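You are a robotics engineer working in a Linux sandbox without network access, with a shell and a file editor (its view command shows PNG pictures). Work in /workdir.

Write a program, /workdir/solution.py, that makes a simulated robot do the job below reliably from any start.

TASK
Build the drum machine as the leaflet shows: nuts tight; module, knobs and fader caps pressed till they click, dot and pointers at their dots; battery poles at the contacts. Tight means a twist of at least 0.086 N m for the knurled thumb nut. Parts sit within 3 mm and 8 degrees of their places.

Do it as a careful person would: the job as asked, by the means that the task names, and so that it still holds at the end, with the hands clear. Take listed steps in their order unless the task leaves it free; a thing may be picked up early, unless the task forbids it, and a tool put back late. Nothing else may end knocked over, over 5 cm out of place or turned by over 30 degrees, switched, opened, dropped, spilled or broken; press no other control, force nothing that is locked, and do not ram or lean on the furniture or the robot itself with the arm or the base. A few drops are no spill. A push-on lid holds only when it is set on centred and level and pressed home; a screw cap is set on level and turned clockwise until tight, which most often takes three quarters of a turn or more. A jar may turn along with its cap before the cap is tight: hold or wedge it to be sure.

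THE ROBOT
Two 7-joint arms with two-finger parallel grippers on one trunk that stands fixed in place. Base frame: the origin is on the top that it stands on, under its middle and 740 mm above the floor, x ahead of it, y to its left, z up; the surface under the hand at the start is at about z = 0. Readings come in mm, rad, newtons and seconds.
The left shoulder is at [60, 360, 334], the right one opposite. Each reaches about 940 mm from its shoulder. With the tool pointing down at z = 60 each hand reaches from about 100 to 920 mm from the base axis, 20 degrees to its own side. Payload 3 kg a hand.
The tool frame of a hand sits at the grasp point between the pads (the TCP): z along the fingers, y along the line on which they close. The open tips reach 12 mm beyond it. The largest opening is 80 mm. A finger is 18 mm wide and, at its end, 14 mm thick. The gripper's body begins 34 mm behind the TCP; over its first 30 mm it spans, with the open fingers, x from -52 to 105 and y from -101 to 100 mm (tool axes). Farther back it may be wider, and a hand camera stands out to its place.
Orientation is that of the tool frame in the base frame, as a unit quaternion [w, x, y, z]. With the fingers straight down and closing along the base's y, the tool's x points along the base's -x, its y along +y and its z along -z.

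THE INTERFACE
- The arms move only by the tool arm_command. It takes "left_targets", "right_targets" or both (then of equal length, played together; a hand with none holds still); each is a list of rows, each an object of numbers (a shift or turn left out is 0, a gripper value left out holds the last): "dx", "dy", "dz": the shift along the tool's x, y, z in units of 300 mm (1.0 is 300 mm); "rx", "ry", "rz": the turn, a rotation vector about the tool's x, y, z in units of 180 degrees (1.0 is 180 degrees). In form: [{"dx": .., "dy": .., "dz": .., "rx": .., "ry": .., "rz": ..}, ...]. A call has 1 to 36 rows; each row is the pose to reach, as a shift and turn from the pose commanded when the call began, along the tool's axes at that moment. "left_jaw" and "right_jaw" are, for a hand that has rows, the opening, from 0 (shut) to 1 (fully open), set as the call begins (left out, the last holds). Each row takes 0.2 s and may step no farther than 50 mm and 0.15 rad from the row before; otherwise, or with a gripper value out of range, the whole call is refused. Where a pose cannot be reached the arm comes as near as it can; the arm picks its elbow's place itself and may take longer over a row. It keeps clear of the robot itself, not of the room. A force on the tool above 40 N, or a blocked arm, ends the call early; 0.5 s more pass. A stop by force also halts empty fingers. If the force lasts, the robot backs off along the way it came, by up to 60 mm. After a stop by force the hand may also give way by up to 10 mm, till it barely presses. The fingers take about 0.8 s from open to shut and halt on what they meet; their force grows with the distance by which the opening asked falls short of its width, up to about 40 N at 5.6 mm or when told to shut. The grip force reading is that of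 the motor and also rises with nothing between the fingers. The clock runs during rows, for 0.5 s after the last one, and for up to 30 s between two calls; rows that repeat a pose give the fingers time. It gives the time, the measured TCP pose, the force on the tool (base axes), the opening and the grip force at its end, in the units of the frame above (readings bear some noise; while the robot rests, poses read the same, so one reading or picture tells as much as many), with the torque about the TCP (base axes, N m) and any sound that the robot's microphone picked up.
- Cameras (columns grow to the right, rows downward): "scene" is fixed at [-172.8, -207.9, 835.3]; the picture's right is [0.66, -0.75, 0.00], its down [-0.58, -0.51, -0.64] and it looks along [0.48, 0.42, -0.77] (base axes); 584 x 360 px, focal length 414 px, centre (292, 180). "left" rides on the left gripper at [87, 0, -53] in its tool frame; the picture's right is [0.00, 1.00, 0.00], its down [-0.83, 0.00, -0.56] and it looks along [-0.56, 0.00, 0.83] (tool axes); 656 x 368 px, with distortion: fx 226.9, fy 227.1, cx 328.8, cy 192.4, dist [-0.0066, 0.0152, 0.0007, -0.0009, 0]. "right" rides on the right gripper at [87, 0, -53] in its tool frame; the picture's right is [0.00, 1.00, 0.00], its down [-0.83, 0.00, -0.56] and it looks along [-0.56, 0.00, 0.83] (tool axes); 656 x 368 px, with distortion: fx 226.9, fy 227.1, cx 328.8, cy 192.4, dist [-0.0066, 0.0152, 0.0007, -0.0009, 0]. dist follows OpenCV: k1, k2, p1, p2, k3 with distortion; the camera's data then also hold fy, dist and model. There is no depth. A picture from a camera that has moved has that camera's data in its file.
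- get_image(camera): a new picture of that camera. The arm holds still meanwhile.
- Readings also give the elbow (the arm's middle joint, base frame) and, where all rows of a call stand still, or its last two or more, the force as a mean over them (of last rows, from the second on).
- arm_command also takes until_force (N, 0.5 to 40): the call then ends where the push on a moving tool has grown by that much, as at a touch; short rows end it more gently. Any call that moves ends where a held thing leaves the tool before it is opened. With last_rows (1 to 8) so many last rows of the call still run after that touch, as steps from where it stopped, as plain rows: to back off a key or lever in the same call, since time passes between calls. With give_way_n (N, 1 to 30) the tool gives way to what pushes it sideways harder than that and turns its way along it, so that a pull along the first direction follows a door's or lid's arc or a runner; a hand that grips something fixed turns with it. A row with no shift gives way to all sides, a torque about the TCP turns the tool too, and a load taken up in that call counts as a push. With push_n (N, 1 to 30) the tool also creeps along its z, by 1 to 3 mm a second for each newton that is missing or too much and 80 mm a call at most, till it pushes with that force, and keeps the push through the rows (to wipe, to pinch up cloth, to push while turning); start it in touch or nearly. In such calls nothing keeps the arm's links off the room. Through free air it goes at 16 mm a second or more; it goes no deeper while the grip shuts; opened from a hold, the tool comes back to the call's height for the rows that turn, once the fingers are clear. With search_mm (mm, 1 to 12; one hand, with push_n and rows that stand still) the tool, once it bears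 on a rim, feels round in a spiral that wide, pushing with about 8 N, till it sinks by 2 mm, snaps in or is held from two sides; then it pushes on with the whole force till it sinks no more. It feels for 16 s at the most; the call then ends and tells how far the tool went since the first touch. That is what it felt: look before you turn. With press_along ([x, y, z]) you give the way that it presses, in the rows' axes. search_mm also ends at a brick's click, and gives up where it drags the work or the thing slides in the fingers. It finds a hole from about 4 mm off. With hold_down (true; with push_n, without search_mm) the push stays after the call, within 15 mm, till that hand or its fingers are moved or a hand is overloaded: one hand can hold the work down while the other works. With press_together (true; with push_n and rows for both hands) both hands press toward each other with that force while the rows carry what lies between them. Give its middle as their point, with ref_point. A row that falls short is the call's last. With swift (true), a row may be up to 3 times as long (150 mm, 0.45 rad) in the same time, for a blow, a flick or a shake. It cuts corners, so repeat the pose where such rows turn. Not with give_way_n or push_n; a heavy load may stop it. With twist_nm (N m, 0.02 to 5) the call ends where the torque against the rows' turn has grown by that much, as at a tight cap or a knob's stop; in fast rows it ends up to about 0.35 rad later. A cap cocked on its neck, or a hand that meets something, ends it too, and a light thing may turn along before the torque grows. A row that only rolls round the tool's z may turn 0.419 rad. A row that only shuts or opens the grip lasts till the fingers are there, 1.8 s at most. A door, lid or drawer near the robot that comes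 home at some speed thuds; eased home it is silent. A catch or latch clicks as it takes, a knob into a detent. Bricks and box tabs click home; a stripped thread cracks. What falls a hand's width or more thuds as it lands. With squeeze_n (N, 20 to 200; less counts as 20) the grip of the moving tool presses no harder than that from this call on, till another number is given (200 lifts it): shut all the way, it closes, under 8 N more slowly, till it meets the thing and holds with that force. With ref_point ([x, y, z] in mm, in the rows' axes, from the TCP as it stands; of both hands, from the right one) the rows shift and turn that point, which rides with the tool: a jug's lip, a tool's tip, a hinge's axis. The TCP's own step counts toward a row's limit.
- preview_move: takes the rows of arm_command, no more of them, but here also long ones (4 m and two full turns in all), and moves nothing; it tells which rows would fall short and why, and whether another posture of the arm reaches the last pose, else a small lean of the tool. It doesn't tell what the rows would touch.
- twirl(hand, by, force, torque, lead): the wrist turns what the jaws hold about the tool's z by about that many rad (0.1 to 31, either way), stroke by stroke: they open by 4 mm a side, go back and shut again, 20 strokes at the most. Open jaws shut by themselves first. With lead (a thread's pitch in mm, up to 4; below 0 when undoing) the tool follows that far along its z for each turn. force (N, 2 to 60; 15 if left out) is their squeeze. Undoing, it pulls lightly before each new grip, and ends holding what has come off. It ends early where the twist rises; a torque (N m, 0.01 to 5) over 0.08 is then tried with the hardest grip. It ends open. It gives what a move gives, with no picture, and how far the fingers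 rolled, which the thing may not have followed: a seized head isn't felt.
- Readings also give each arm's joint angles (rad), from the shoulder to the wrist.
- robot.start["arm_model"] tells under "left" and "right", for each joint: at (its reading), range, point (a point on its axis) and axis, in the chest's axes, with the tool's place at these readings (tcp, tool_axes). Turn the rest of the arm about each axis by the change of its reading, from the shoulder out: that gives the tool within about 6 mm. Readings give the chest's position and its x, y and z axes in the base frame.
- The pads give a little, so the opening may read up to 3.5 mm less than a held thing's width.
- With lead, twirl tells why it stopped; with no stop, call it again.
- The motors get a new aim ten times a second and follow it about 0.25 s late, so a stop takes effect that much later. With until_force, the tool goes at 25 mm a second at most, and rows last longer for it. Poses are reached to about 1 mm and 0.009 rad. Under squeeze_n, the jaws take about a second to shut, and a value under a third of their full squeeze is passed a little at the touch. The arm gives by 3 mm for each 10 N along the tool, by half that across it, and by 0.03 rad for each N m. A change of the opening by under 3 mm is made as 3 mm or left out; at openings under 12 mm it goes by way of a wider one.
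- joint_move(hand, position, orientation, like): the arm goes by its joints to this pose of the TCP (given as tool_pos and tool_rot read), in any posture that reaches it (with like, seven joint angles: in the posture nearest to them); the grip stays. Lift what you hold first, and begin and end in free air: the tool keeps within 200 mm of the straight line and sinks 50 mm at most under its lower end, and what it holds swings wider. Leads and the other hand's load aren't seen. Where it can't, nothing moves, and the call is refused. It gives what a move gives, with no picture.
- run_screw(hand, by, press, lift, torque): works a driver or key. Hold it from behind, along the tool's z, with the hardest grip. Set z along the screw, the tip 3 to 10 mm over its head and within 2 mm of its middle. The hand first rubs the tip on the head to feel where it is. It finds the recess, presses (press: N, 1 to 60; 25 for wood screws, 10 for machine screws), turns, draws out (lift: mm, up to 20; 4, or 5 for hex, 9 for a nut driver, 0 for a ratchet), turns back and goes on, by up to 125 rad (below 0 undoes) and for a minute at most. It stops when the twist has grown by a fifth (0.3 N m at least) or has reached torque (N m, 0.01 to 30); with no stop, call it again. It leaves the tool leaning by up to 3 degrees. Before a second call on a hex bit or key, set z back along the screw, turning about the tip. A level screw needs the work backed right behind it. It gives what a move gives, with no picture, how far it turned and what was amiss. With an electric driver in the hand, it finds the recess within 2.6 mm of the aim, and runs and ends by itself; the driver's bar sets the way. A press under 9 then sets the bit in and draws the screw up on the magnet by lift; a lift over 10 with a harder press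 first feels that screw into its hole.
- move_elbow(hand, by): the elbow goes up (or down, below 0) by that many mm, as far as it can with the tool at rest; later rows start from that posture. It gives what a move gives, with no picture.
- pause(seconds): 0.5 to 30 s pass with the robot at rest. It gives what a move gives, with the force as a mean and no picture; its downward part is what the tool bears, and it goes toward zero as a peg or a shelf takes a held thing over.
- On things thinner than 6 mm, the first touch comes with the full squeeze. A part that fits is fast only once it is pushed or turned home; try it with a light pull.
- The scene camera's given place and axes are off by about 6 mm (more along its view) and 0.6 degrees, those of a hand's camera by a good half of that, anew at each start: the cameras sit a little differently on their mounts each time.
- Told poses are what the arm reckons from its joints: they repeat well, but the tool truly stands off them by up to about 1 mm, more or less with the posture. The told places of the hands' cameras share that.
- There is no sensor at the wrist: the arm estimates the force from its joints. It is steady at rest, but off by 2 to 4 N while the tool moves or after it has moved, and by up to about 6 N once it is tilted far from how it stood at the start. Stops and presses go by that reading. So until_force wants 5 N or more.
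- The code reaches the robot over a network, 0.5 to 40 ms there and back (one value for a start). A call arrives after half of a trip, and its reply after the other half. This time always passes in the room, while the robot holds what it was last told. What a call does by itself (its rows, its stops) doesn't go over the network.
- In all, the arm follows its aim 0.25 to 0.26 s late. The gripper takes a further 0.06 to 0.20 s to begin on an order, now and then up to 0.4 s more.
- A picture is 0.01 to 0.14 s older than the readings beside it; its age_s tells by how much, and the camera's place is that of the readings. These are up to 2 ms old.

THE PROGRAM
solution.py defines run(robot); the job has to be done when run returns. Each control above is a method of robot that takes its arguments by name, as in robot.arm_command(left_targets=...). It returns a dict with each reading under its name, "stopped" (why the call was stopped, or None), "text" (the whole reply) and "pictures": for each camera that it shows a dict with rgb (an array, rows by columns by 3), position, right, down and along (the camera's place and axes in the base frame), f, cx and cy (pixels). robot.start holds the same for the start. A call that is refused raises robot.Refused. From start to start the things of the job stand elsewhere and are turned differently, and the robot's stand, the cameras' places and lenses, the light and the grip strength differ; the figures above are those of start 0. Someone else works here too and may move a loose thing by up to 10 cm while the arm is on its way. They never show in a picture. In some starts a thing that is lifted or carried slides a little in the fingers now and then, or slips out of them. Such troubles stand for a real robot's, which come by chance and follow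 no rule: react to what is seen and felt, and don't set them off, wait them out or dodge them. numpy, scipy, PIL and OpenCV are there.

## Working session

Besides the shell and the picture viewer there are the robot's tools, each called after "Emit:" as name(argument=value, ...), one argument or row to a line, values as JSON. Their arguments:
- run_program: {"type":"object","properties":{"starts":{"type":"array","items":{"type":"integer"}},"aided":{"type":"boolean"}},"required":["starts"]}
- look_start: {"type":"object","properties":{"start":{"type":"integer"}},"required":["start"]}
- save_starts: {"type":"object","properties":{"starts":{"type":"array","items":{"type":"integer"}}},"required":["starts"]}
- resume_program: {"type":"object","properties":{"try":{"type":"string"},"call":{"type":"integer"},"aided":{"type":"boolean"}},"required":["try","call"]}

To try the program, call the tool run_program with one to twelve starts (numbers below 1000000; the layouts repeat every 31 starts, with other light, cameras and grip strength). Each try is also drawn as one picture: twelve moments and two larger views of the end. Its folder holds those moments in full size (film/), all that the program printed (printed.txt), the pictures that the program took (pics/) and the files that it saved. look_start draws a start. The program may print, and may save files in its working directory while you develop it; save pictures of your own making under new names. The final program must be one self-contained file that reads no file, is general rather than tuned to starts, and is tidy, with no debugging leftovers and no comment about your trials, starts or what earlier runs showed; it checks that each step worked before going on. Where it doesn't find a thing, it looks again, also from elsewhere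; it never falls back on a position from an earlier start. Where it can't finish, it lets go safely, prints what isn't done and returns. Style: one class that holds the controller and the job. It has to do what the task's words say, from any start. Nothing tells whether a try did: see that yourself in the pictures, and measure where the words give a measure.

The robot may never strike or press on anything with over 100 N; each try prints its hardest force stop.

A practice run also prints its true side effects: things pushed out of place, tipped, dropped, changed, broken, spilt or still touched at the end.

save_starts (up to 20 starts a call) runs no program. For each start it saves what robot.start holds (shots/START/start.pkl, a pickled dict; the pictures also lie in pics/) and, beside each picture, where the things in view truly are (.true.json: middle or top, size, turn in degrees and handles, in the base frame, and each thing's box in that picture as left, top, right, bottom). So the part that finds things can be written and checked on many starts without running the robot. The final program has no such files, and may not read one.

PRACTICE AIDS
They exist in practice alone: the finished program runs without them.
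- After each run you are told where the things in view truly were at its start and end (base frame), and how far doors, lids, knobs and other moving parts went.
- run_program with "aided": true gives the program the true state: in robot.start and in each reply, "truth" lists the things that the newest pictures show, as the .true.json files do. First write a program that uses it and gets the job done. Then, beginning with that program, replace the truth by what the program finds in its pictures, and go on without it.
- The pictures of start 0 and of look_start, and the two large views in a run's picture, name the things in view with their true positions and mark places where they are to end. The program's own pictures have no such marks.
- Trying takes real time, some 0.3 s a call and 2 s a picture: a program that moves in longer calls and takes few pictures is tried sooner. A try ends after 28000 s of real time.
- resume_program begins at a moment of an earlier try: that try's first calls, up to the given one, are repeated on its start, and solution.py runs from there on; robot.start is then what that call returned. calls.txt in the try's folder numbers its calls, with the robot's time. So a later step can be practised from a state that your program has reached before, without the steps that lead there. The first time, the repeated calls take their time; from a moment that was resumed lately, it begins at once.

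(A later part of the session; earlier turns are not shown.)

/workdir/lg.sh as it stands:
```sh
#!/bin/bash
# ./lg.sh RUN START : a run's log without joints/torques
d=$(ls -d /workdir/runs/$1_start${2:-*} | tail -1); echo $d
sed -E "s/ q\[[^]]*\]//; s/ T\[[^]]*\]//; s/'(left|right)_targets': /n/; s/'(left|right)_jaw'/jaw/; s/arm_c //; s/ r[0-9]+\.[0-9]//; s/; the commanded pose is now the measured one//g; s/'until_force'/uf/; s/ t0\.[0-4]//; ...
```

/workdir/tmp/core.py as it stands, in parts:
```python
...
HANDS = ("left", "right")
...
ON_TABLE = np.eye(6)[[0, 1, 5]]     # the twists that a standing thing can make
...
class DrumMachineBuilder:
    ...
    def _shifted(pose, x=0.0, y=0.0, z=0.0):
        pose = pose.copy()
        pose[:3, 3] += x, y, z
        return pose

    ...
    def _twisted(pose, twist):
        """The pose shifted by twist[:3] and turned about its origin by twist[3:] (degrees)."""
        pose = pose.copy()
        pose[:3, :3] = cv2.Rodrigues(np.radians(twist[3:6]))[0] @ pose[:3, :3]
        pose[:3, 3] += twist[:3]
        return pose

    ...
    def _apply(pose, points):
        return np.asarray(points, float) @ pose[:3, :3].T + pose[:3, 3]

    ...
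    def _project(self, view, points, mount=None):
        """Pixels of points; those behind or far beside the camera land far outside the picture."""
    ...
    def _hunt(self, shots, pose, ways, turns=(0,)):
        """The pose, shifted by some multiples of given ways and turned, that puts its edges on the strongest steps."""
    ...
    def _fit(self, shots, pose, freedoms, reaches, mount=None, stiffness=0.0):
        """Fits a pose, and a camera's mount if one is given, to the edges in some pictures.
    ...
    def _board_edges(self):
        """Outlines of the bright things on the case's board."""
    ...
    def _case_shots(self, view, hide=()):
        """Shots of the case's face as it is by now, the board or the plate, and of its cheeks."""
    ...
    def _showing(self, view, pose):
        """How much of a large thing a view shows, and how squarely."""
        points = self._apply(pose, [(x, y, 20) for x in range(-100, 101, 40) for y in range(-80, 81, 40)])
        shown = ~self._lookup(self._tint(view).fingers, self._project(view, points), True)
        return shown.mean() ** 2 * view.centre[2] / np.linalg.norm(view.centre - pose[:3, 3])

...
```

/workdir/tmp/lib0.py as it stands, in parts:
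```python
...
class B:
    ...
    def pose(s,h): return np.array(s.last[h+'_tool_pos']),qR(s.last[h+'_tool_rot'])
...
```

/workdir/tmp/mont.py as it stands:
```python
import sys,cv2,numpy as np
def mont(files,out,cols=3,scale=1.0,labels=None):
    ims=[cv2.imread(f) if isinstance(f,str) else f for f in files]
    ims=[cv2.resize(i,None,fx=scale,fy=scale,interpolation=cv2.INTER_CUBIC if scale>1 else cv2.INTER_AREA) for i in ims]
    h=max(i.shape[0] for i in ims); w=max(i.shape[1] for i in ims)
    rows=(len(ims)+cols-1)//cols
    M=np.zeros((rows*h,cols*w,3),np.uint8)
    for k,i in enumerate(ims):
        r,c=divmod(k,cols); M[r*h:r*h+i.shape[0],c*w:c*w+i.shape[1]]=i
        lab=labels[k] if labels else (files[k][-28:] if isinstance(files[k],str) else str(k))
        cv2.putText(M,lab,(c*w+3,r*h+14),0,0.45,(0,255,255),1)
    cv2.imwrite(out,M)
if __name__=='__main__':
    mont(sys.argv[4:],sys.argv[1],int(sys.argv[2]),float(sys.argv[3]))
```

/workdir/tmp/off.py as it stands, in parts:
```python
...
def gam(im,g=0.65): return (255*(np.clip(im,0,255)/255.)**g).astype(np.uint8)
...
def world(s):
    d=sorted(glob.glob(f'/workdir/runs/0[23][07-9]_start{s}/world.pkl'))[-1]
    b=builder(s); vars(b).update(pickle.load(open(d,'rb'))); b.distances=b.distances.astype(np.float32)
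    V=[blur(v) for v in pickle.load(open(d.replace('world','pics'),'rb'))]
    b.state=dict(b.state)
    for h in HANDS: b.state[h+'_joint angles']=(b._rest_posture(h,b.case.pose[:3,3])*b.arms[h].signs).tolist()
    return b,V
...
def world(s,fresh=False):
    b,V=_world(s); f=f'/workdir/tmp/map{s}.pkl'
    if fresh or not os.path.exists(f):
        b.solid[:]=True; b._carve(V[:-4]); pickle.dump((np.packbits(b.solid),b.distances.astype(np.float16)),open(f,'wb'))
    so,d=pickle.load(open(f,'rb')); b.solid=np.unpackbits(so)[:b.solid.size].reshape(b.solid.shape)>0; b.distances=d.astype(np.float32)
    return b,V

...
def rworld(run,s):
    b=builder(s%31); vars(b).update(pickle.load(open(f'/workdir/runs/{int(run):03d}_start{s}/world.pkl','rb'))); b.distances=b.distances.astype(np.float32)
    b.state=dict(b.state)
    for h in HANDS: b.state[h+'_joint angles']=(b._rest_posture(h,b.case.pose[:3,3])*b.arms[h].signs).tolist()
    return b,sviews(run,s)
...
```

```bash
cd /workdir; for s in 78 86 88 90; do echo == $s; ./lg.sh 040 $s | grep 'CAL\|FOUND\|LOOSE' | head -9 | cut -c1-170;  ./lg.sh 040 $s | grep -m1 'TRUTH'; done; cat src/40_vision.py
```

```text
== 78
FOUND case ('[304.93 -25.83 0. ] y-81.7', np.float64(0.9267139479905437))
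CAL 4 [313.73 -25.6 0. ] y-82.0 [0.69 3.06 -2.74 0.35 -0.03 0.14] 1068 0.96
CAL 6 [314.96 -25.65 0. ] y-82.1 [-0.9 3.23 -2.83 0.28 0.07 0.25] 1590 0.94
CAL 2 [309.17 -29.19 0. ] y-82.3 [0.88 -0.11 -0.88 -0.45 0.38 0.61] 544 0.94
CAL 4 [309.48 -26.7 0. ] y-82.1 [0.62 -4.14 -1.21 -0.67 0.59 0.39] 920 0.79
FOUND plate ('[290.83 255.39 0. ] y-145.9', np.float64(1.0))
LOOSE 19 [('plate', 'cream', 1.0), ('knob', 'black', 4.7), ('knob', 'black', 3.0)]
FOUND case ('[305.46 -26.56 0. ] y-83.1', np.float64(0.9100877192982456))
 TRUTH drum machine case [314.0, -26.0, 26.0] -82.0 0 [0.0, 52.0]
== 86
FOUND case ('[290.79 318.08 0. ] y-110.8', np.float64(0.8904109589041096))
CAL 1 [298.82 317.57 0. ] y-110.6 [0.04 0.04 -1.6 -0.3 0.17 -0.04] 273 0.94
CAL 3 [296.48 320.74 0. ] y-110.8 [3.81 -2.14 -1.53 -0.27 0.23 0.26] 776 0.89
CAL 2 [293.6 319.11 0. ] y-111.2 [0.2 1.25 -4.69 -0.28 0.16 0.42] 559 0.96
CAL 4 [295.07 320.55 0. ] y-110.9 [3.43 1.67 -4.78 -0.27 0.07 0.15] 1041 0.93
FOUND plate ('[215.93 616.34 0. ] y-37.7', np.float64(1.0))
LOOSE 19 [('plate', 'cream', 1.0), ('knob', 'black', 4.4), ('knob', 'black', 4.2)]
 TRUTH drum machine case [295.0, 320.0, 26.0] -111.0 0 [0.0, 52.0]
== 88
FOUND case ('[307.85 99.21 0. ] y-84.9', np.float64(0.9611872146118722))
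CAL 3 [308.69 101.22 0. ] y-84.7 [2.05 0.25 -5.06 0.22 0.51 0.19] 754 0.94
CAL 5 [308.4 100.99 0. ] y-84.7 [1.75 -0.51 -5.26 0.17 0.54 0.11] 1286 0.93
CAL 2 [309.82 100.47 0. ] y-84.5 [-0.87 0.41 -0.08 -0.03 0.29 -0.56] 551 0.95
CAL 4 [307.49 101.38 0. ] y-84.5 [-2.77 -3.25 0.43 -0.23 0.39 -0.42] 1075 0.93
FOUND plate ('[265.98 375.82 0. ] y-155.5', np.float64(1.0))
LOOSE 19 [('plate', 'cream', 1.0), ('knob', 'black', 4.5), ('knob', 'black', 4.1)]
FOUND case ('[318.18 68.43 0. ] y-87.3', np.float64(0.8533724340175953))
 TRUTH drum machine case [308.0, 101.0, 26.0] -85.0 0 [0.0, 52.0]
== 90
FOUND case ('[263.33 123.69 0. ] y-6.1', np.float64(0.9474885844748858))
CAL 3 [262.75 125.51 0. ] y-6.4 [0.81 1.62 -1.4 0.11 0.23 0.18] 814 0.97
CAL 5 [262.87 125.14 0. ] y-6.3 [0.37 1.32 -0.97 0.08 0.26 0.16] 1317 0.93
CAL 2 [262.68 123.54 0. ] y-6.5 [-0.34 2.74 -1.68 0.17 -0. 0.47] 558 0.96
CAL 4 [264.43 125.41 0. ] y-6.2 [0.43 0.14 -1.17 -0.1 0.19 0.2 ] 1002 0.92
FOUND plate ('[315.99 409.44 0. ] y-58.1', np.float64(1.0))
LOOSE 19 [('plate', 'cream', 1.0), ('knob', 'black', 4.1), ('knob', 'black', 3.9), ('pad', 'blue', 0.9)]
 TRUTH drum machine case [264.0, 126.0, 26.0] -6.0 0 [0.0, 52.0]
    # ------------------------------------------------------------------ pictures and model fits

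    def _snap(self, camera):
        picture = self.robot.get_image(camera=camera)["pictures"][camera]
        rgb = picture["rgb"].astype(np.float32)
        view = SimpleNamespace(
            camera=camera, rgb=cv2.GaussianBlur(rgb, (0, 0), 0.6),
            light=cv2.GaussianBlur((rgb / 255) ** GAMMA, (0, 0), 0.6),
            centre=np.array(picture["position"], float),
            axes=np.stack([picture["right"], picture["down"], picture["along"]], 1),
            focal=np.array([picture["f"], picture.get("fy", picture["f"])]),
            middle=np.array([picture["cx"], picture["cy"]]),
            dist=np.array(picture.get("dist", np.zeros(5)), float), tool=None, width=0.0)
        if camera in HANDS:
            view.tool, view.width = self._tool(camera), self.state[camera + "_width"]
        return view

    def _eye(self, view, mount=None):
        """Place and axes of a view's camera, corrected by how it sits on its mount."""
        mount = self.mount[view.camera] if mount is None else mount
        return view.centre + view.axes @ mount[:3], view.axes @ cv2.Rodrigues(np.radians(mount[3:]))[0]

    def _project(self, view, points, mount=None):
        """Pixels of points; those behind or far beside the camera land far outside the picture."""
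        centre, axes = self._eye(view, mount)
        local = (np.asarray(points) - centre) @ axes
        depth = np.maximum(local[..., 2], 1.0)
        x, y = local[..., 0] / depth, local[..., 1] / depth
        k1, k2, p1, p2, k3 = view.dist
        square = np.minimum(x * x + y * y, 3.2)
        gain = 1 + square * (k1 + square * (k2 + square * k3))
        near = square < 3.2
        bent = np.stack([x * gain + near * (2 * p1 * x * y + p2 * (square + 2 * x * x)),
                         y * gain + near * (2 * p2 * x * y + p1 * (square + 2 * y * y))], -1)
        return np.clip(bent * view.focal + view.middle, -5000, 5000)

    def _backproject(self, view, pixel, height):
        """The point at a height that a pixel shows."""
        (fx, fy), (cx, cy) = view.focal, view.middle
        lens = np.array([[fx, 0, cx], [0, fy, cy], [0, 0, 1]])
        x, y = cv2.undistortPoints(np.array([[pixel]], float), lens, view.dist)[0, 0]
        centre, axes = self._eye(view)
        ray = axes @ [x, y, 1.0]
        return centre + ray * (height - centre[2]) / min(ray[2], -1e-3)

    def _paint(self, view, hulls, grow=0):
        """Mask of the pixels covered by convex point sets."""
        mask = np.zeros(view.rgb.shape[:2], np.uint8)
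        for points in hulls:
            pixels = cv2.convexHull(np.round(self._project(view, points) * 8).astype(np.int32))
            cv2.fillConvexPoly(mask, pixels, 1, shift=3)
        if grow:
            mask = cv2.dilate(mask, np.ones((2 * grow + 1,) * 2, np.uint8))
        return mask > 0

    def _hulls(self, kind, pose, shapes=SOLIDS):
        return [self._apply(pose, self._corners(solid)) for solid in shapes[kind]]

    def _finger_mask(self, view):
        """Pixels hidden by the camera's own fingers."""
        if view.tool is None:
            return np.zeros(view.rgb.shape[:2], bool)
        pieces = [[(9, 0, 12), (9, 14, 12), (9, 0, -5), (9, 14, -5)],
                  [(9, 8, -5), (9, 15, -5), (11, 10, -22), (11, 27, -22), (11, 10, -45), (11, 27, -45)]]
        return self._paint(view, [
            self._apply(view.tool, [(face * x, side * (y + view.width / 2), z)
                                    for x, y, z in piece for face in (1, -1)])
            for piece in pieces for side in (1, -1)], grow=3)

    @staticmethod
    def _sample(image, pixels):
        pixels = np.asarray(pixels, np.float32)
        return cv2.remap(image, pixels[..., 0], pixels[..., 1], cv2.INTER_LINEAR,
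                         borderMode=cv2.BORDER_REPLICATE)

    @staticmethod
    def _lookup(mask, pixels, outside):
        """A mask's values at pixels, and a given value at or beyond the picture's border."""
        column, row = np.moveaxis(np.round(pixels).astype(int), -1, 0)
        within = (column > 2) & (column < mask.shape[1] - 3) & (row > 2) & (row < mask.shape[0] - 3)
        return np.where(within, mask[row * within, column * within], outside)

    def _across(self, view, poses, edges, mount=None):
        """The pixels of a model's edge points in one or many poses, and the ways along and out of the edges."""
        pixels, ahead = (self._project(view, points @ np.swapaxes(poses[..., :3, :3], -1, -2) + poses[..., None, :3, 3], mount)
                         for points in (edges[:, :3], edges[:, :3] + 0.2 * edges[:, 3:]))
        way = (ahead - pixels) / (np.linalg.norm(ahead - pixels, axis=-1, keepdims=True) + 1e-9)
        return pixels, way, way[..., ::-1] * [-1, 1]

    def _hunt(self, shots, pose, ways, turns=(0,)):
        """The pose, shifted by some multiples of given ways and turned, that puts its edges on the strongest steps."""
        shifts = np.array([np.sum(parts, 0) for parts in product(*(np.outer(counts, way) for way, counts in ways))])
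        best = -np.inf, pose
        for turn in turns:
            poses = np.tile(pose @ self._pose(yaw=turn), (len(shifts), 1, 1))
            poses[:, :3, 3] += shifts
            scores = np.zeros(len(poses))
            for view, image, edges, hidden in shots:
                pixels, _, out = self._across(view, poses, edges(pose))
                inner, outer = (self._sample(image, pixels + side * out) ** (1 / GAMMA) for side in (-1, 1))
                step = np.linalg.norm(inner - outer, axis=2) if image.ndim == 3 else np.maximum(inner - outer, 0)
                scores += np.where(self._lookup(hidden, pixels, True), 0.15, np.sqrt(np.minimum(step, 0.25))).sum(1)
            best = max(best, (scores.max(), poses[scores.argmax()]), key=lambda pair: pair[0])
        return best[1]

    def _edge_hits(self, view, image, pose, edges, reach, hidden, mount):
        """Searches across each model edge for the step in the picture that belongs to it.

        In an image of one channel the inner side has to be the brighter one; in a colour image
        the step is sought between the colours on its two sides.
        """
        pixels, way, out = self._across(view, pose, edges, mount)
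        offsets = np.arange(-reach - 1.5, reach + 1.51, 0.25)
        across = pixels[:, None] + offsets[:, None] * out[:, None]
        profile = sum(self._sample(image, across + step * way[:, None]) for step in (-1, 0, 1)) / 3
        level = profile.reshape(len(profile), -1).mean(1) + 0.004
        profile = (profile.T * 255 / GAMMA * level ** (1 / GAMMA - 1)).T
        if profile.ndim == 3:
            contrast = profile[:, :4].mean(1) - profile[:, -4:].mean(1)
            contrast /= np.linalg.norm(contrast, axis=1, keepdims=True) + 1e-6
            profile = np.einsum("nkc,nc->nk", profile, contrast)
        fall = profile[:, :-8] - profile[:, 8:]
        best = fall.argmax(1)
        peak = np.clip(best, 2, fall.shape[1] - 3)
        before, top, after = (fall[np.arange(len(peak)), peak + step] for step in (-2, 0, 2))
        offset = offsets[4 + peak] + 0.25 * (before - after) / np.minimum(before - 2 * top + after, -1e-3)
        visible = ~self._lookup(hidden, pixels, True)
        return SimpleNamespace(edges=edges, pixels=pixels + offset[:, None] * out, out=out, visible=visible,
                               good=visible & (best == peak) & (top > 7))

    def _fit(self, shots, pose, freedoms, reaches, mount=None, stiffness=0.0):
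        """Fits a pose, and a camera's mount if one is given, to the edges in some pictures.

        A shot is (view, image, function giving the model's edges for a pose, hidden pixels), and
        the freedoms are twists. Returns the pose, the mount and the share of edges that match.
        """
        freedoms = np.array(freedoms, float).reshape(-1, 6)
        count = len(freedoms)
        values = np.zeros(count + (0 if mount is None else 6))
        prior = np.r_[np.full(count, stiffness), [0.1] * 3, [1.0] * 3][:len(values)] + 1e-3

        def unpack(values):
            return (self._twisted(pose, values[:count] @ freedoms),
                    None if mount is None else mount + values[count:])

        def misses(values):
            placed, seat = unpack(values)
            return np.concatenate([
                ((self._project(shot[0], self._apply(placed, hit.edges[hit.good, :3]), seat)
                  - hit.pixels[hit.good]) * hit.out[hit.good]).sum(1) for shot, hit in zip(shots, hits)])

        for reach in reaches:
            placed, seat = unpack(values)
            hits = [self._edge_hits(view, image, placed, edges(placed), reach, hidden, seat)
                    for view, image, edges, hidden in shots]
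            for _ in range(3):
                miss = misses(values)
                slope = np.stack([(misses(values + step) - miss) / 0.01 for step in 0.01 * np.eye(len(values))], 1)
                weight = 1 / (1 + (miss / max(0.5, reach / 4)) ** 2)
                values = values - np.linalg.solve((slope.T * weight) @ slope + np.diag(prior),
                                                  (slope.T * weight) @ miss + prior * values)
        matched = int((np.abs(misses(values)) < 1.0).sum())
        placed, seat = unpack(values)
        return SimpleNamespace(pose=placed, mount=seat, matched=matched,
                               share=matched / max(1, sum(hit.visible.sum() for hit in hits)))
```

```bash
cd /workdir
cat > tmp/t70.py <<'E'
from off import *
import sys
def calib(b,hand,views):
    shots=[b._case_shots(v)[0] for v in views]
    b.mount[hand]=np.zeros(6)
    ways=[(way,np.arange(-14,15,2)) for way in np.eye(3)]
    ways[2]=(np.eye(3)[2],(-6,0,6))
    singles=[b._fit([s],b._hunt([s],b.case.pose,ways),np.eye(6),(5,3,2,2),stiffness=0.1) for s in shots]
    points=b._board_edges()[::8,:3]
    sure=[(s[0],b._project(s[0],b._apply(f.pose,points))) for s,f in zip(shots,singles) if f.share>0.7]
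    def misses(x):
        placed=b._apply(b._twisted(b.case.pose,x[:3]@ON_TABLE),points)
        return np.concatenate([(b._project(v,placed,x[3:])-p).ravel() for v,p in sure]+[x[3:]*np.repeat([.1,1],3)])
    r=least_squares(misses,np.zeros(9),loss='soft_l1').x
    fit=b._fit(shots,b._twisted(b.case.pose,r[:3]@ON_TABLE),ON_TABLE,(3,2,2),r[3:])
    return singles,r,fit
for a in sys.argv[1:]:
    if ':' in a: run,s=a.split(':'); b,V=rworld(run,int(s)); V=V[:16]
    else: b,V=world(int(a))
    V=[v for v in V if v.tag=='survey' or not v.tag][:16]
    old={h:b.mount[h].copy() for h in HANDS}; case=b.case.pose.copy()
    for h in HANDS:
        b.case.pose=b._shifted(case,4,-4)
        W=[v for v in V if v.camera==h and (v.centre[2]<300 or b._showing(v,case)>0.4)]
        singles,r,fit=calib(b,h,W)
        print(a,h[0],''.join('n' if v.centre[2]<300 else 'f' for v in W),np.array([f.share for f in singles]),'old',old[h],'new-old',fit.mount-old[h],round(fit.share,2),'case',fit.pose[:2,3]-case[:2,3],flush=True)
E
cd tmp; export OPENBLAS_NUM_THREADS=1; time python3 t70.py 40:78 40:86 40:88 40:90
```

```text
40:78 l ffnn [0.93 0.95 0.93 0.89] old [ 0.62 -4.14 -1.21 -0.67  0.59  0.39] new-old [ 3.69  2.53  1.78  0.02 -0.16 -0.27] 0.91 case [4.3  0.64]
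40:78 r ffffnn [0.96 0.94 0.97 0.96 0.91 0.93] old [-0.9   3.23 -2.83  0.28  0.07  0.25] new-old [-0.01 -0.    0.01  0.    0.    0.  ] 0.94 case [5.48 1.05]
40:86 l ffnn [0.99 0.94 0.92 0.84] old [ 3.43  1.67 -4.78 -0.27  0.07  0.15] new-old [ 0.01  0.    0.    0.   -0.   -0.  ] 0.92 case [0. 0.]
40:86 r fnn [0.94 0.88 0.86] old [ 3.81 -2.14 -1.53 -0.27  0.23  0.26] new-old [ 0.01 -0.02  0.   -0.01 -0.   -0.  ] 0.89 case [1.41 0.19]
40:88 l ffnn [0.96 0.95 0.92 0.88] old [-2.77 -3.25  0.43 -0.23  0.39 -0.42] new-old [-0.   -0.01 -0.   -0.    0.    0.  ] 0.93 case [ 0. -0.]
40:88 r ffffnn [0.97 0.91 0.97 0.95 0.9  0.93] old [ 1.75 -0.51 -5.26  0.17  0.54  0.11] new-old [ 0.07 -0.18  0.2  -0.05 -0.03  0.01] 0.94 case [ 0.9  -0.36]
40:90 l ffnn [0.95 0.98 0.86 0.9 ] old [ 0.43  0.14 -1.17 -0.1   0.19  0.2 ] new-old [ 0.01 -0.01  0.01 -0.   -0.    0.  ] 0.92 case [-0.  0.]
40:90 r fffnn [0.97 0.98 0.96 0.89 0.82] old [ 0.37  1.32 -0.97  0.08  0.26  0.16] new-old [ 0.   -0.01 -0.   -0.   -0.   -0.  ] 0.93 case [-1.56 -0.27]
real	0m4.947s
user	0m4.620s
sys	0m0.242s
```

```bash
cd /workdir/tmp; export OPENBLAS_NUM_THREADS=1; time python3 t70.py $(seq 0 30) 2>&1 | sed 's/  */ /g' | cut -c1-170 | awk '{print $1,$2,$3,$0}' | sed -E 's/^(\S+ \S+ \S+) \S+ \S+ \S+/\1/; s/old \[[^]]*\] new-old//'
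```

```text
0 l fff [0.93 0.94 0.96]  [ 0.51 2.72 0.39 0.27 -0.09 -0.1 ] 0.94 case [-0.13 -0.59]
0 r ff [0.94 0.95]  [-0.88 0.51 0.38 0.14 0.02 -0.45] 0.95 case [-1.48 -1.94]
1 l fffnn [0.94 0.91 0.98 0.91 0.92]  [ 0.53 0.5 0.2 0.15 -0.15 0.04] 0.86 case [-0.16 0. ]
1 r ffffnn [0.95 0.89 0.96 0.93 0.92 0.89]  [ 0. -0. 0. -0. -0. -0.] 0.93 case [-0.31 1.32]
2 l fffnn [0.94 0.94 0.96 0.93 0.89]  [-0.05 -0.06 0.03 -0.03 0.03 -0.07] 0.92 case [ 0.03 -0.04]
2 r ffnn [0.94 0.94 0.84 0.94]  [-0. 0.01 0. 0. -0. -0. ] 0.91 case [-0.4 -0.7]
3 l ffnn [0.94 0.95 0.91 0.87]  [-0.02 -0.01 -0. -0. 0. -0. ] 0.92 case [ 0. -0.]
3 r fffnn [0.96 0.92 0.96 0.89 0.9 ]  [-0.25 0.21 -0.22 0.05 0.05 -0.01] 0.92 case [0.69 0.54]
4 l ff [0.96 0.94]  [-0.41 1.88 -0.65 0.13 -0.12 0.2 ] 0.95 case [-0.9 -1.73]
4 r ff [0.93 0.97]  [ 3.42 0.15 -1.8 0.22 -0.24 -0.23] 0.95 case [-1.5 -0.05]
5 l ffnn [0.93 0.98 0.91 0.9 ]  [ 0. -0. 0. 0. -0. -0.] 0.92 case [ 0. -0.]
5 r fffnn [0.97 0.89 0.97 0.88 0.88]  [ 0. 0. -0. 0. -0. 0.] 0.91 case [ 0.15 -1.62]
6 l ffnn [0.94 0.97 0.88 0.89]  [ 0. -0.01 -0. -0. 0. 0. ] 0.89 case [0. 0.]
6 r ffnn [0.96 0.97 0.89 0.85]  [-0. -0. 0. -0. 0. -0.] 0.91 case [ 0.97 -2.07]
7 l fff [0.95 0.98 0.97]  [ 0.31 3.63 -0.25 0.4 -0.06 0.04] 0.96 case [ 0.18 -0.62]
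7 r ff [0.94 0.96]  [-0.09 1.33 -0.44 0.22 -0.02 -0.23] 0.95 case [-2.62 -0.31]
8 l ff [0.94 0.96]  [ 3.31 5.75 -1.3 0.28 0.09 -0.45] 0.95 case [ 7.37 -0.04]
8 r ffff [0.96 0.98 0.97 0.97]  [-0.72 -0.6 0.28 -0.11 0.1 0.03] 0.96 case [ 1.75 -0.57]
9 l ff [0.96 0.97]  [ 2.38 -0.12 0.11 -0.11 -0.28 0.06] 0.96 case [ 0.23 -0.15]
9 r ff [0.93 0.93]  [ 2.83 2.53 -1.33 0.18 -0.51 0.22] 0.93 case [0.88 0.84]
10 l ff [0.93 0.96]  [-2.02 1.35 0.03 -0.17 0.18 0.02] 0.94 case [ 1.51 -2.3 ]
10 r ff [0.94 0.95]  [-1.09 0.41 0.05 0.08 0.08 -0.06] 0.94 case [ 1.08 -0.6 ]
11 l ff [0.94 0.96]  [-2.45 4.06 -0.68 0.41 -0.05 0.3 ] 0.95 case [-1.84 -2.81]
11 r fff [0.95 0.92 0.94]  [-0.04 0.92 -0.38 0.15 -0.01 -0.12] 0.93 case [-1.28 1.21]
12 l ff [0.94 0.98]  [-1.76 0.51 -0.4 -0.09 -0.01 0.18] 0.96 case [-0.12 -1.92]
12 r ff [0.96 0.96]  [-0.62 0.87 0.58 0.1 0.03 -0.06] 0.96 case [-0.38 -0.02]
13 l ff [0.93 0.94]  [-0.97 4.28 -1.18 0.41 0.04 0.1 ] 0.93 case [ 0.09 -1.56]
13 r fff [0.96 0.97 0.94]  [ 2.72 0.5 -0.96 0.09 -0.15 -0.15] 0.96 case [-0.11 1.07]
14 l ffnn [0.95 0.96 0.89 0.89]  [-0.02 -0.03 -0.01 -0.01 0.01 -0. ] 0.91 case [ 0. -0.]
14 r fffnn [0.95 0.94 0.95 0.89 0.93]  [-0.01 0. 0.01 -0. 0. -0.01] 0.92 case [-2.05 -0.11]
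15 l ff [0.94 0.96]  [ 0.93 5.22 -1.22 0.43 -0.06 -0.03] 0.95 case [ 1.67 -1.36]
15 r ff [0.98 0.96]  [ 2.22 -0.5 -0.48 -0.04 -0.12 -0.13] 0.96 case [-2.07 1.44]
16 l ffnn [0.93 0.95 0.93 0.89]  [ 3.69 2.53 1.78 0.02 -0.16 -0.27] 0.91 case [4.3 0.64]
16 r ffffnn [0.96 0.94 0.97 0.96 0.91 0.93]  [-0.01 -0. 0.01 0. 0. 0. ] 0.94 case [5.48 1.05]
17 l ffnn [0.94 0.96 0.89 0.91]  [-0. -0. -0. -0. 0. 0.] 0.92 case [ 0. -0.]
17 r ffffnn [0.98 0.93 0.93 0.96 0.9 0.87]  [-0. 0. 0. 0. 0. 0.] 0.92 case [1.26 0.41]
18 l ffnn [0.91 0.96 0.89 0.9 ]  [ 0. -0.01 0.01 -0. -0. -0. ] 0.91 case [ 0. -0.]
18 r fffnn [0.94 0.87 0.95 0.89 0.87]  [-0. -0. 0. -0. 0. 0.] 0.9 case [-0.65 1.34]
19 l ffnn [0.94 0.97 0.84 0.89]  [-0.15 -0.21 -0.24 -0.09 0.09 -0.08] 0.92 case [0.27 0.07]
19 r fffnn [0.98 0.9 0.95 0.88 0.88]  [-0. 0. -0. 0. 0. -0.] 0.92 case [ 1.27 -0.03]
20 l ffnn [0.96 0.96 0.9 0.86]  [-0.01 -0.01 0. -0. 0. 0. ] 0.91 case [ 0. -0.]
20 r fffnn [0.96 0.88 0.97 0.87 0.9 ]  [ 0. -0. 0. -0. 0. -0.] 0.92 case [-0.51 -0.04]
21 l ffnn [0.97 0.96 0.91 0.81]  [ 4.9 1.58 0.73 0.07 -0.13 -0.25] 0.91 case [4.03 2.33]
21 r ffffnn [0.91 0.93 0.94 0.94 0.88 0.9 ]  [ 0.07 -0.07 0.01 -0.02 -0.02 -0.05] 0.91 case [4.3 3.27]
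22 l ffnn [0.91 0.92 0.94 0.86]  [-0. -0.01 -0. -0. 0. -0. ] 0.9 case [-0. -0.]
22 r fffnn [0.93 0.93 0.95 0.9 0.9 ]  [ 0. -0. 0. -0. 0. -0.] 0.92 case [-0.87 -0.61]
23 l ffnn [0.92 0.95 0.9 0.9 ]  [ 0. -0. 0. -0. -0. -0.] 0.92 case [-0. -0.]
23 r fffnn [0.94 0.93 0.91 0.89 0.9 ]  [-0.01 -0. 0.01 -0. 0. -0. ] 0.92 case [ 1.33 -0.33]
24 l ffnn [0.99 0.94 0.92 0.84]  [ 0.01 0. 0. 0. -0. -0. ] 0.92 case [0. 0.]
24 r fnn [0.94 0.88 0.86]  [ 0.01 -0.02 0. -0.01 -0. -0. ] 0.89 case [1.41 0.19]
25 l fffnn [0.96 0.96 0.94 0.93 0.8 ]  [ 0.01 -0.01 -0. -0. -0. -0. ] 0.91 case [ 0. -0.]
25 r ffffnn [0.92 0.94 0.95 0.93 0.91 0.89]  [ 0. -0.02 0.03 -0.01 0. -0. ] 0.88 case [ 1.49 -1.74]
26 l ffnn [0.96 0.95 0.92 0.88]  [-0. -0.01 -0. -0. 0. 0. ] 0.93 case [ 0. -0.]
26 r ffffnn [0.97 0.91 0.97 0.95 0.9 0.93]  [ 0.07 -0.18 0.2 -0.05 -0.03 0.01] 0.94 case [ 0.9 -0.36]
27 l fffnn [0.94 0.94 0.96 0.87 0.87]  [-0. -0.01 0. -0. 0. -0. ] 0.88 case [ 0. -0.]
27 r fffnn [0.97 0.91 0.94 0.86 0.86]  [-0. -0. 0. -0. 0. 0.] 0.91 case [ 0.69 -1.7 ]
28 l ffnn [0.95 0.98 0.86 0.9 ]  [ 0.01 -0.01 0.01 -0. -0. 0. ] 0.92 case [-0. 0.]
28 r fffnn [0.97 0.98 0.96 0.89 0.82]  [ 0. -0.01 -0. -0. -0. -0. ] 0.93 case [-1.56 -0.27]
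29 l fffnn [0.94 0.95 0.96 0.92 0.89]  [-0.01 -0. -0. -0. 0. 0. ] 0.93 case [-0. -0.]
29 r ffnn [0.96 0.95 0.91 0.91]  [-0. -0.01 0. -0. 0. 0. ] 0.93 case [ 1.01 -0.3 ]
30 l ffnn [0.93 0.96 0.89 0.9 ]  [-0.02 -0.01 -0.01 -0. 0. -0. ] 0.91 case [ 0. -0.]
30 r fffnn [0.97 0.89 0.96 0.87 0.9 ]  [ 0. 0. -0. 0. -0. -0.] 0.91 case [-1.5 0.7]
real	0m24.838s
user	0m23.794s
sys	0m1.098s
```

```bash
cd /workdir; ./lg.sh 040 88 | awk '/^STEP 8/{f=1} /^STEP 9/{f=0} f{print}' | cut -c1-175 | head -64
```

```text
STEP 8 plate cream t466 real 540 call 283
 #284 joint l {} -> [610.2 382.4 487. ] y-22.8 F[-0.1, 1.7, 1.0] w32.3 g0.0 t469 stops so far: 2, the hardest at 40 N
 #285 joint l {} -> [306.1 778.2 682.9] y54.6 t7.2 F[-0.6, 0.1, 1.4] w32.3 g0.2 t471 stops so far: 2, the hardest at 40 N
 #286 joint r {} -> [603.3 -339.3 516.3] y23.0 F[2.0, -2.4, -2.6] w35.7 g0.0 t473 stops so far: 2, the hardest at 40 N
 #287 joint r {} -> [336.2 104.4 93.1] y95.4 F[1.5, -1.9, -2.5] w35.7 g0.0 t476 stops so far: 2, the hardest at 40 N
 #288 r {n1} -> [336.6 104.4 93.4] y95.4 F[1.4, -1.8, -2.6] w35.7 g0.1 t477 stops so far: 2, the hardest at 40 N
 #289 pic 66 right verify pad
 fit 2 3 [308.6 101.01 0. ] y-84.7 d [0.54 -0.28 0. 0. 0. -0.15] 163 0.91
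 fit 1 6 [308.58 100.98 0.13] y-84.7 d [-0.02 -0.02 0.13 -0.01 -0. -0.03] 133 0.92
 HOVER right [265.98 375.82 0. ] y-155.5 grip [0. 29. 17.5] y180.0 t0.0 w 30 cost 1.4
 #290 joint l {} -> [285. 737.9 712.7] y54.4 t5.6 F[0.2, 2.9, 0.9] w32.3 g0.1 t479 stops so far: 2, the hardest at 40 N
 #291 r {n11} -> [277.7 349.4 92.9] y24.2 F[0.2, -1.8, -3.4] w35.7 g0.1 t482 stops so far: 2, the hardest at 40 N
 #292 r {n1} -> [277.7 349.2 92.8] y24.4 F[1.0, -1.8, -3.5] w35.7 g0.0 t483 stops so far: 2, the hardest at 40 N
 #293 pic 67 right hover plate
 fit 1 6 [267.41 375.26 0.06] y-155.6 d [1.43 -0.56 0.06 -0.06 0.14 -0.14] 438 1.0
 #294 r {uf: 12, n4, jaw: 29.8} -> [279.2 348.6 17.6] y24.4 F[2.7, 0.3, -0.4] w29.6 g0.0 t486 stops so far: 2, the hardest at 40 N
 #295 r {'squeeze_n': 200, n1, jaw: 0.0} -> [279.1 348.7 17.7] y24.4 F[2.9, 0.4, 0.5] w17.7 g44.8 t487 stops so far: 2, the hardest at 40 N
 #296 pic 68 right grasp plate
 fit 1 6 [267.67 374.99 0.02] y-155.6 d [0.25 -0.25 -0.04 0.06 -0.03 -0.01] 322 1.0
 HELD [0.47 28.65 17.71] y180.0
 #297 r {n2} -> [279.6 348.3 92.5] y24.4 F[0.3, -1.0, -6.0] w17.7 g43.6 t488 stops so far: 2, the hardest at 40 N
 #298 l {n2} -> [306.7 778.4 682.1] y54.4 t6.8 F[0.4, 1.4, 2.8] w32.3 g0.0 t490 stops so far: 2, the hardest at 40 N
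 #299 r {n3} -> [348.6 280.3 93.2] y23.7 t0.7 F[-1.3, 6.9, -5.5] w17.7 g43.9 t491 stops so far: 2, the hardest at 40 N
 #300 joint r {} -> [337. 103.2 93. ] y95.4 F[1.1, -0.6, -5.6] w17.7 g44.4 t493 stops so far: 2, the hardest at 40 N
 #301 r {n1} -> [336.9 103.3 93.1] y95.4 F[1.4, -0.7, -5.8] w17.7 g43.8 t494 stops so far: 2, the hardest at 40 N
 #302 pic 69 right seat plate
 fit 1 6 [308.34 102.79 72.42] y-84.4 t8.1 d [0. 1.69 -2.96 7.96 0.89 0.19] 269 0.89
 HOLD plate [0. 1.69 -2.96 7.96 0.89 0.19]
 #303 r {uf: 12, n4} -> [336.8 104.3 76.7] y94.8 t7.9 F[2.4, -0.2, -3.9] w17.7 g43.4 t496 stops so far: 2, the hardest at 40 N
 ALIGNED [0.04 -0.03 0.27 -0.04 0.04 0.26]
 #304 r {uf: 9, n10} -> [337.2 104.6 71.3] y94.7 t8.2 F[2.4, -0.8, -2.6] w17.7 g44.1 t498 STOP stopped in row 6 (right hand): TOUCH | stopped in row 6 (right hand): the force 
 INSERTED plate foot-rest 14.2 off [0.36 0.33 14.33 -0.19 -0.3 -0.41]
TROUBLE attempt the plate does not go into its seat @ ['_insert', '_insert']
 #305 r {n3} -> [335.8 108.6 101.7] y95.2 t8.2 F[0.5, 1.9, -6.9] w17.7 g44.2 t499 stops so far: 2, the hardest at 40 N
STEP 8 plate cream t499 real 581 call 305
RELAY right plate
 #306 joint l {} -> [283.5 733.2 716.2] y54.4 t5.5 F[-0.2, 0.4, 1.5] w32.3 g0.1 t502 stops so far: 2, the hardest at 40 N
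 #307 r {n9} -> [329.1 367.7 97.6] y44.8 t7.6 F[2.3, 0.6, -7.4] w17.7 g43.8 t505 stops so far: 2, the hardest at 40 N
 #308 r {n1} -> [329.2 367.5 97.2] y44.8 t7.5 F[2.4, 0.0, -7.1] w17.7 g44.0 t506 stops so far: 2, the hardest at 40 N
 #309 pic 70 right setdown
 #310 r {uf: 12, n2} -> [322.5 361.6 32. ] y44.8 t7.5 F[2.4, -1.7, -4.1] w17.7 g44.3 t509 stops so far: 2, the hardest at 40 N
 #311 r {uf: 8, n6} -> [321.5 360.7 21.8] y44.7 t7.6 F[1.5, 0.1, -2.0] w17.7 g44.4 t511 stops so far: 2, the hardest at 40 N
 #312 r {n1, jaw: 25.7} -> [321.7 360.9 21. ] y44.8 t7.7 F[0.8, -0.9, -3.4] w25.8 g0.0 t512 stops so far: 2, the hardest at 40 N
 #313 r {n4} -> [328.8 367.4 97.2] y44.8 t7.7 F[1.7, -0.6, -1.7] w25.8 g0.0 t513 stops so far: 2, the hardest at 40 N
TROUBLE attempt the plate has to be taken anew @ ['_deliver', '_deliver']
STEP 8 plate cream t513 real 600 call 313
 #314 joint l {} -> [307.7 778.6 682. ] y54.4 t6.9 F[-0.5, 1.2, 1.9] w32.3 g0.1 t515 stops so far: 2, the hardest at 40 N
 #315 joint r {} -> [337.7 103.2 93.3] y95.1 F[2.0, 1.2, -4.1] w25.8 g0.0 t518 stops so far: 2, the hardest at 40 N
 #316 r {n1} -> [337.6 103.4 93.1] y94.9 F[1.7, 1.1, -3.9] w25.8 g0.1 t519 stops so far: 2, the hardest at 40 N
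 #317 pic 71 right recover
 fit 2 3 [309.48 102.32 0. ] y-86.1 d [0.9 1.33 0. 0. 0. -1.35] 15 0.09
 #318 joint r {} -> [332.7 143.3 350.7] y59.8 t30.0 F[1.0, -1.2, -4.5] w25.8 g0.1 t521 stops so far: 2, the hardest at 40 N
 #319 pic 72 right recover
FOUND case ('[318.18 68.43 0. ] y-87.3', np.float64(0.8533724340175953))
 #320 joint r {} -> [347.6 69.9 92.7] y92.8 F[1.2, 1.1, -2.5] w25.8 g0.0 t525 stops so far: 2, the hardest at 40 N
 #321 r {n1} -> [347.5 70. 92.6] y92.8 F[1.4, 1.3, -2.6] w25.8 g0.0 t525 stops so far: 2, the hardest at 40 N
 #322 pic 73 right recover
 fit 2 3 [318.85 68.55 0. ] y-87.3 d [0.67 0.12 0. 0. 0. -0.01] 158 0.94
 fit 1 6 [318.85 68.52 -0. ] y-87.3 d [-0. -0.03 -0. -0.05 -0.01 0.02] 128 0.93
 HOVER right [300.94 380.45 0. ] y-135.1 grip [0. 29. 17.5] y180.0 t0.0 w 30 cost 0.4
 #323 joint l {} -> [284.3 735. 714.9] y54.5 t5.8 F[0.4, 1.3, 1.6] w32.3 g0.1 t528 stops so far: 2, the hardest at 40 N
 #324 joint r {} -> [321.1 359.8 92.8] y45.0 F[1.6, -1.0, -1.5] w25.8 g0.1 t530 stops so far: 2, the hardest at 40 N
 #325 r {n1} -> [321.3 359.7 93. ] y45.0 F[1.6, -1.1, -1.7] w25.8 g0.0 t531 stops so far: 2, the hardest at 40 N
 #326 pic 74 right hover plate
```

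```bash
cd /workdir; awk '/^STEP 5/{f=1} f{print}' runs/040_start88/log.txt | grep -v '^    fit' | sed -E "s/ T\[[^]]*\]//; s/ F\[[^]]*\]//; s/ +/ /g" | cut -c1-200 | head -24
```

```text
STEP 5 pad red t247 real 284 call 153
 HOVER left [ 108.11 -159.35 -0. ] y54.0 t0.0 grip [ 0. 0. 23.] y180.0 t0.0 w 42 cost 0.5
 #154 joint r {} -> [ 589.9 -261.1 428.5] y34.4 t0.2 w32.3 g0.1 q[ 1.22 -0.14 -0.98 1.91 -0.12 1.31 -0.33] t250 r1.6 stops so far: 1, the hardest at 40 N
 #155 joint r {} -> [ 336.9 -799.5 657.6] y-54.7 t5.1 w32.3 g0.1 q[ 1.23 -0.13 -2.15 1.11 -0.02 1.96 0.01] t253 r1.9 stops so far: 1, the hardest at 40 N
 #156 joint l {} -> [614.7 180.6 525.2] y-50.6 t0.4 w29.2 g0.2 q[-1.03 0.14 0.79 1.44 -0.09 1.6 0.63] t256 r1.6 stops so far: 1, the hardest at 40 N
 #157 joint l {} -> [ 107.7 -159.2 97.7] y-126.1 t0.1 w29.2 g0.0 q[-1.5 0.33 0.02 2.32 -0.01 0.49 0.73] t258 r1.9 stops so far: 1, the hardest at 40 N
 #158 arm_c l {'left_targets': 1} -> [ 107.8 -159.4 98. ] y-126.1 t0.1 w29.2 g0.0 q[-1.5 0.33 0.02 2.32 -0.02 0.49 0.73] t259 r0.7 stops so far: 1, the hardest at 40 N
 #159 pic 40 left hover pad
 #160 arm_c l {'until_force': 12, 'left_targets': 4, 'left_jaw': 42.0} -> [ 108.3 -158.2 23. ] y-128.3 t0.1 w42.2 g0.1 q[-1.48 0.52 -0. 2.29 0. 0.33 0.76] t263 r2.6 stops so far: 1, the hardest at 40 
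 #161 arm_c l {'squeeze_n': 200, 'left_targets': 1, 'left_jaw': 0.0} -> [ 108.3 -158.3 23.3] y-128.3 t0.0 w27.5 g43.7 q[-1.48 0.52 -0. 2.29 0. 0.33 0.76] t264 r1.2 stops so far: 1, the hardest at 40 N
 #162 pic 41 left grasp pad
 HELD [-0.17 0.49 22.83] y-179.9 t0.0
 #163 arm_c l {'left_targets': 2} -> [ 108.7 -157.7 97.5] y-128.3 t0.1 w27.5 g44.0 q[-1.46 0.33 -0.02 2.33 0.01 0.49 0.76] t265 r1.3 stops so far: 1, the hardest at 40 N
 #164 joint l {} -> [212.3 59. 110.2] y-162.4 t0.2 w27.5 g43.6 q[ 0.8 0.39 -1.67 2.86 0.9 0.5 1.11] t270 r5.0 stops so far: 1, the hardest at 40 N
 REFUSED joint_move {} joint_move was refused: it found no way there; nothing moved
 #165 arm_c l {'left_targets': 3} -> [240.1 138.5 98.1] y-174.6 t0.3 w27.5 g44.5 q[ 1.35 0.29 -1.96 3.02 0.87 0.36 1.58] t272 r1.7 stops so far: 1, the hardest at 40 N
 #166 arm_c l {'left_targets': 1} -> [240.2 138.7 98.1] y-174.6 t0.3 w27.5 g43.7 q[ 1.35 0.3 -1.96 3.02 0.88 0.36 1.58] t272 r0.7 stops so far: 1, the hardest at 40 N
 #167 pic 42 left seat pad
 HOLD pad [-0. 0. 0.07 -0. -0. 0. ]
 #168 arm_c l {'until_force': 12, 'left_targets': 3} -> [239.6 137.8 72.7] y-174.5 t0.1 w27.5 g43.5 q[ 0.98 0.08 -1.69 3.03 0.6 0.15 1.75] t274 r1.8 left hand out of reach, approached as far as the ar
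 INSERTED pad foot-rest 17.3 off [ 0.51 -0.47 21.81 0.06 0.04 -0.11]
TROUBLE attempt the left hand did not arrive: it fell short @ ['_insert', '_insert', '_expect_at']
 #169 arm_c l {'left_targets': 3} -> [239.5 137.9 72.7] y-174.5 t0.1 w27.5 g44.1 q[ 0.98 0.09 -1.69 3.03 0.59 0.15 1.76] t275 r0.8 STOP stopped in row 1 (left hand): the arm was blocked (arm near the 
STEP 5 pad red t275 real 312 call 169
```

```bash
cd /workdir; grep -n 'limit at 40' runs/040_start88/log.txt | cut -c1-420; ls runs/040_start88; sed -n '295,305p' runs/040_start88/calls.txt | cut -c1-200; cd tmp; python3 - <<'E'
from off import *
b,V=rworld(40,88)
mont([gam(V[i].raw,.8)[...,::-1] for i in (67,68,69,71)],'a.png',2,1.0)
E
```

```text
169:  #110 arm_c r {'squeeze_n': 200, 'right_targets': 1, 'right_jaw': 0.0} -> [100.6  87.7  23.2] y-135.6 t0.2 F[0.3, -0.1, -1.8] T[0.1, 0.08, 0.13] w27.5 g43.7 q[ 0.28  0.87  1.02  2.4  -1.36  0.73 -1.54] t193 r0.8 STOP stopped in row 1 (right hand): the force on the tool passed its limit at 40 N (the readings are from after the stop); the commanded pose is now the measured one stops so far: 1, the hardest at 40 N 
calls.txt
film
film.png
log.txt
meta.pkl
pics
printed.txt
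solution.py
world.pkl
295 487.3 s arm_command
296 487.3 s get_image
297 488.4 s arm_command
298 489.5 s arm_command
299 490.9 s arm_command
300 493.4 s joint_move
301 494.1 s arm_command
302 494.1 s get_image
303 495.8 s arm_command
304 497.5 s arm_command
305 498.6 s arm_command
```

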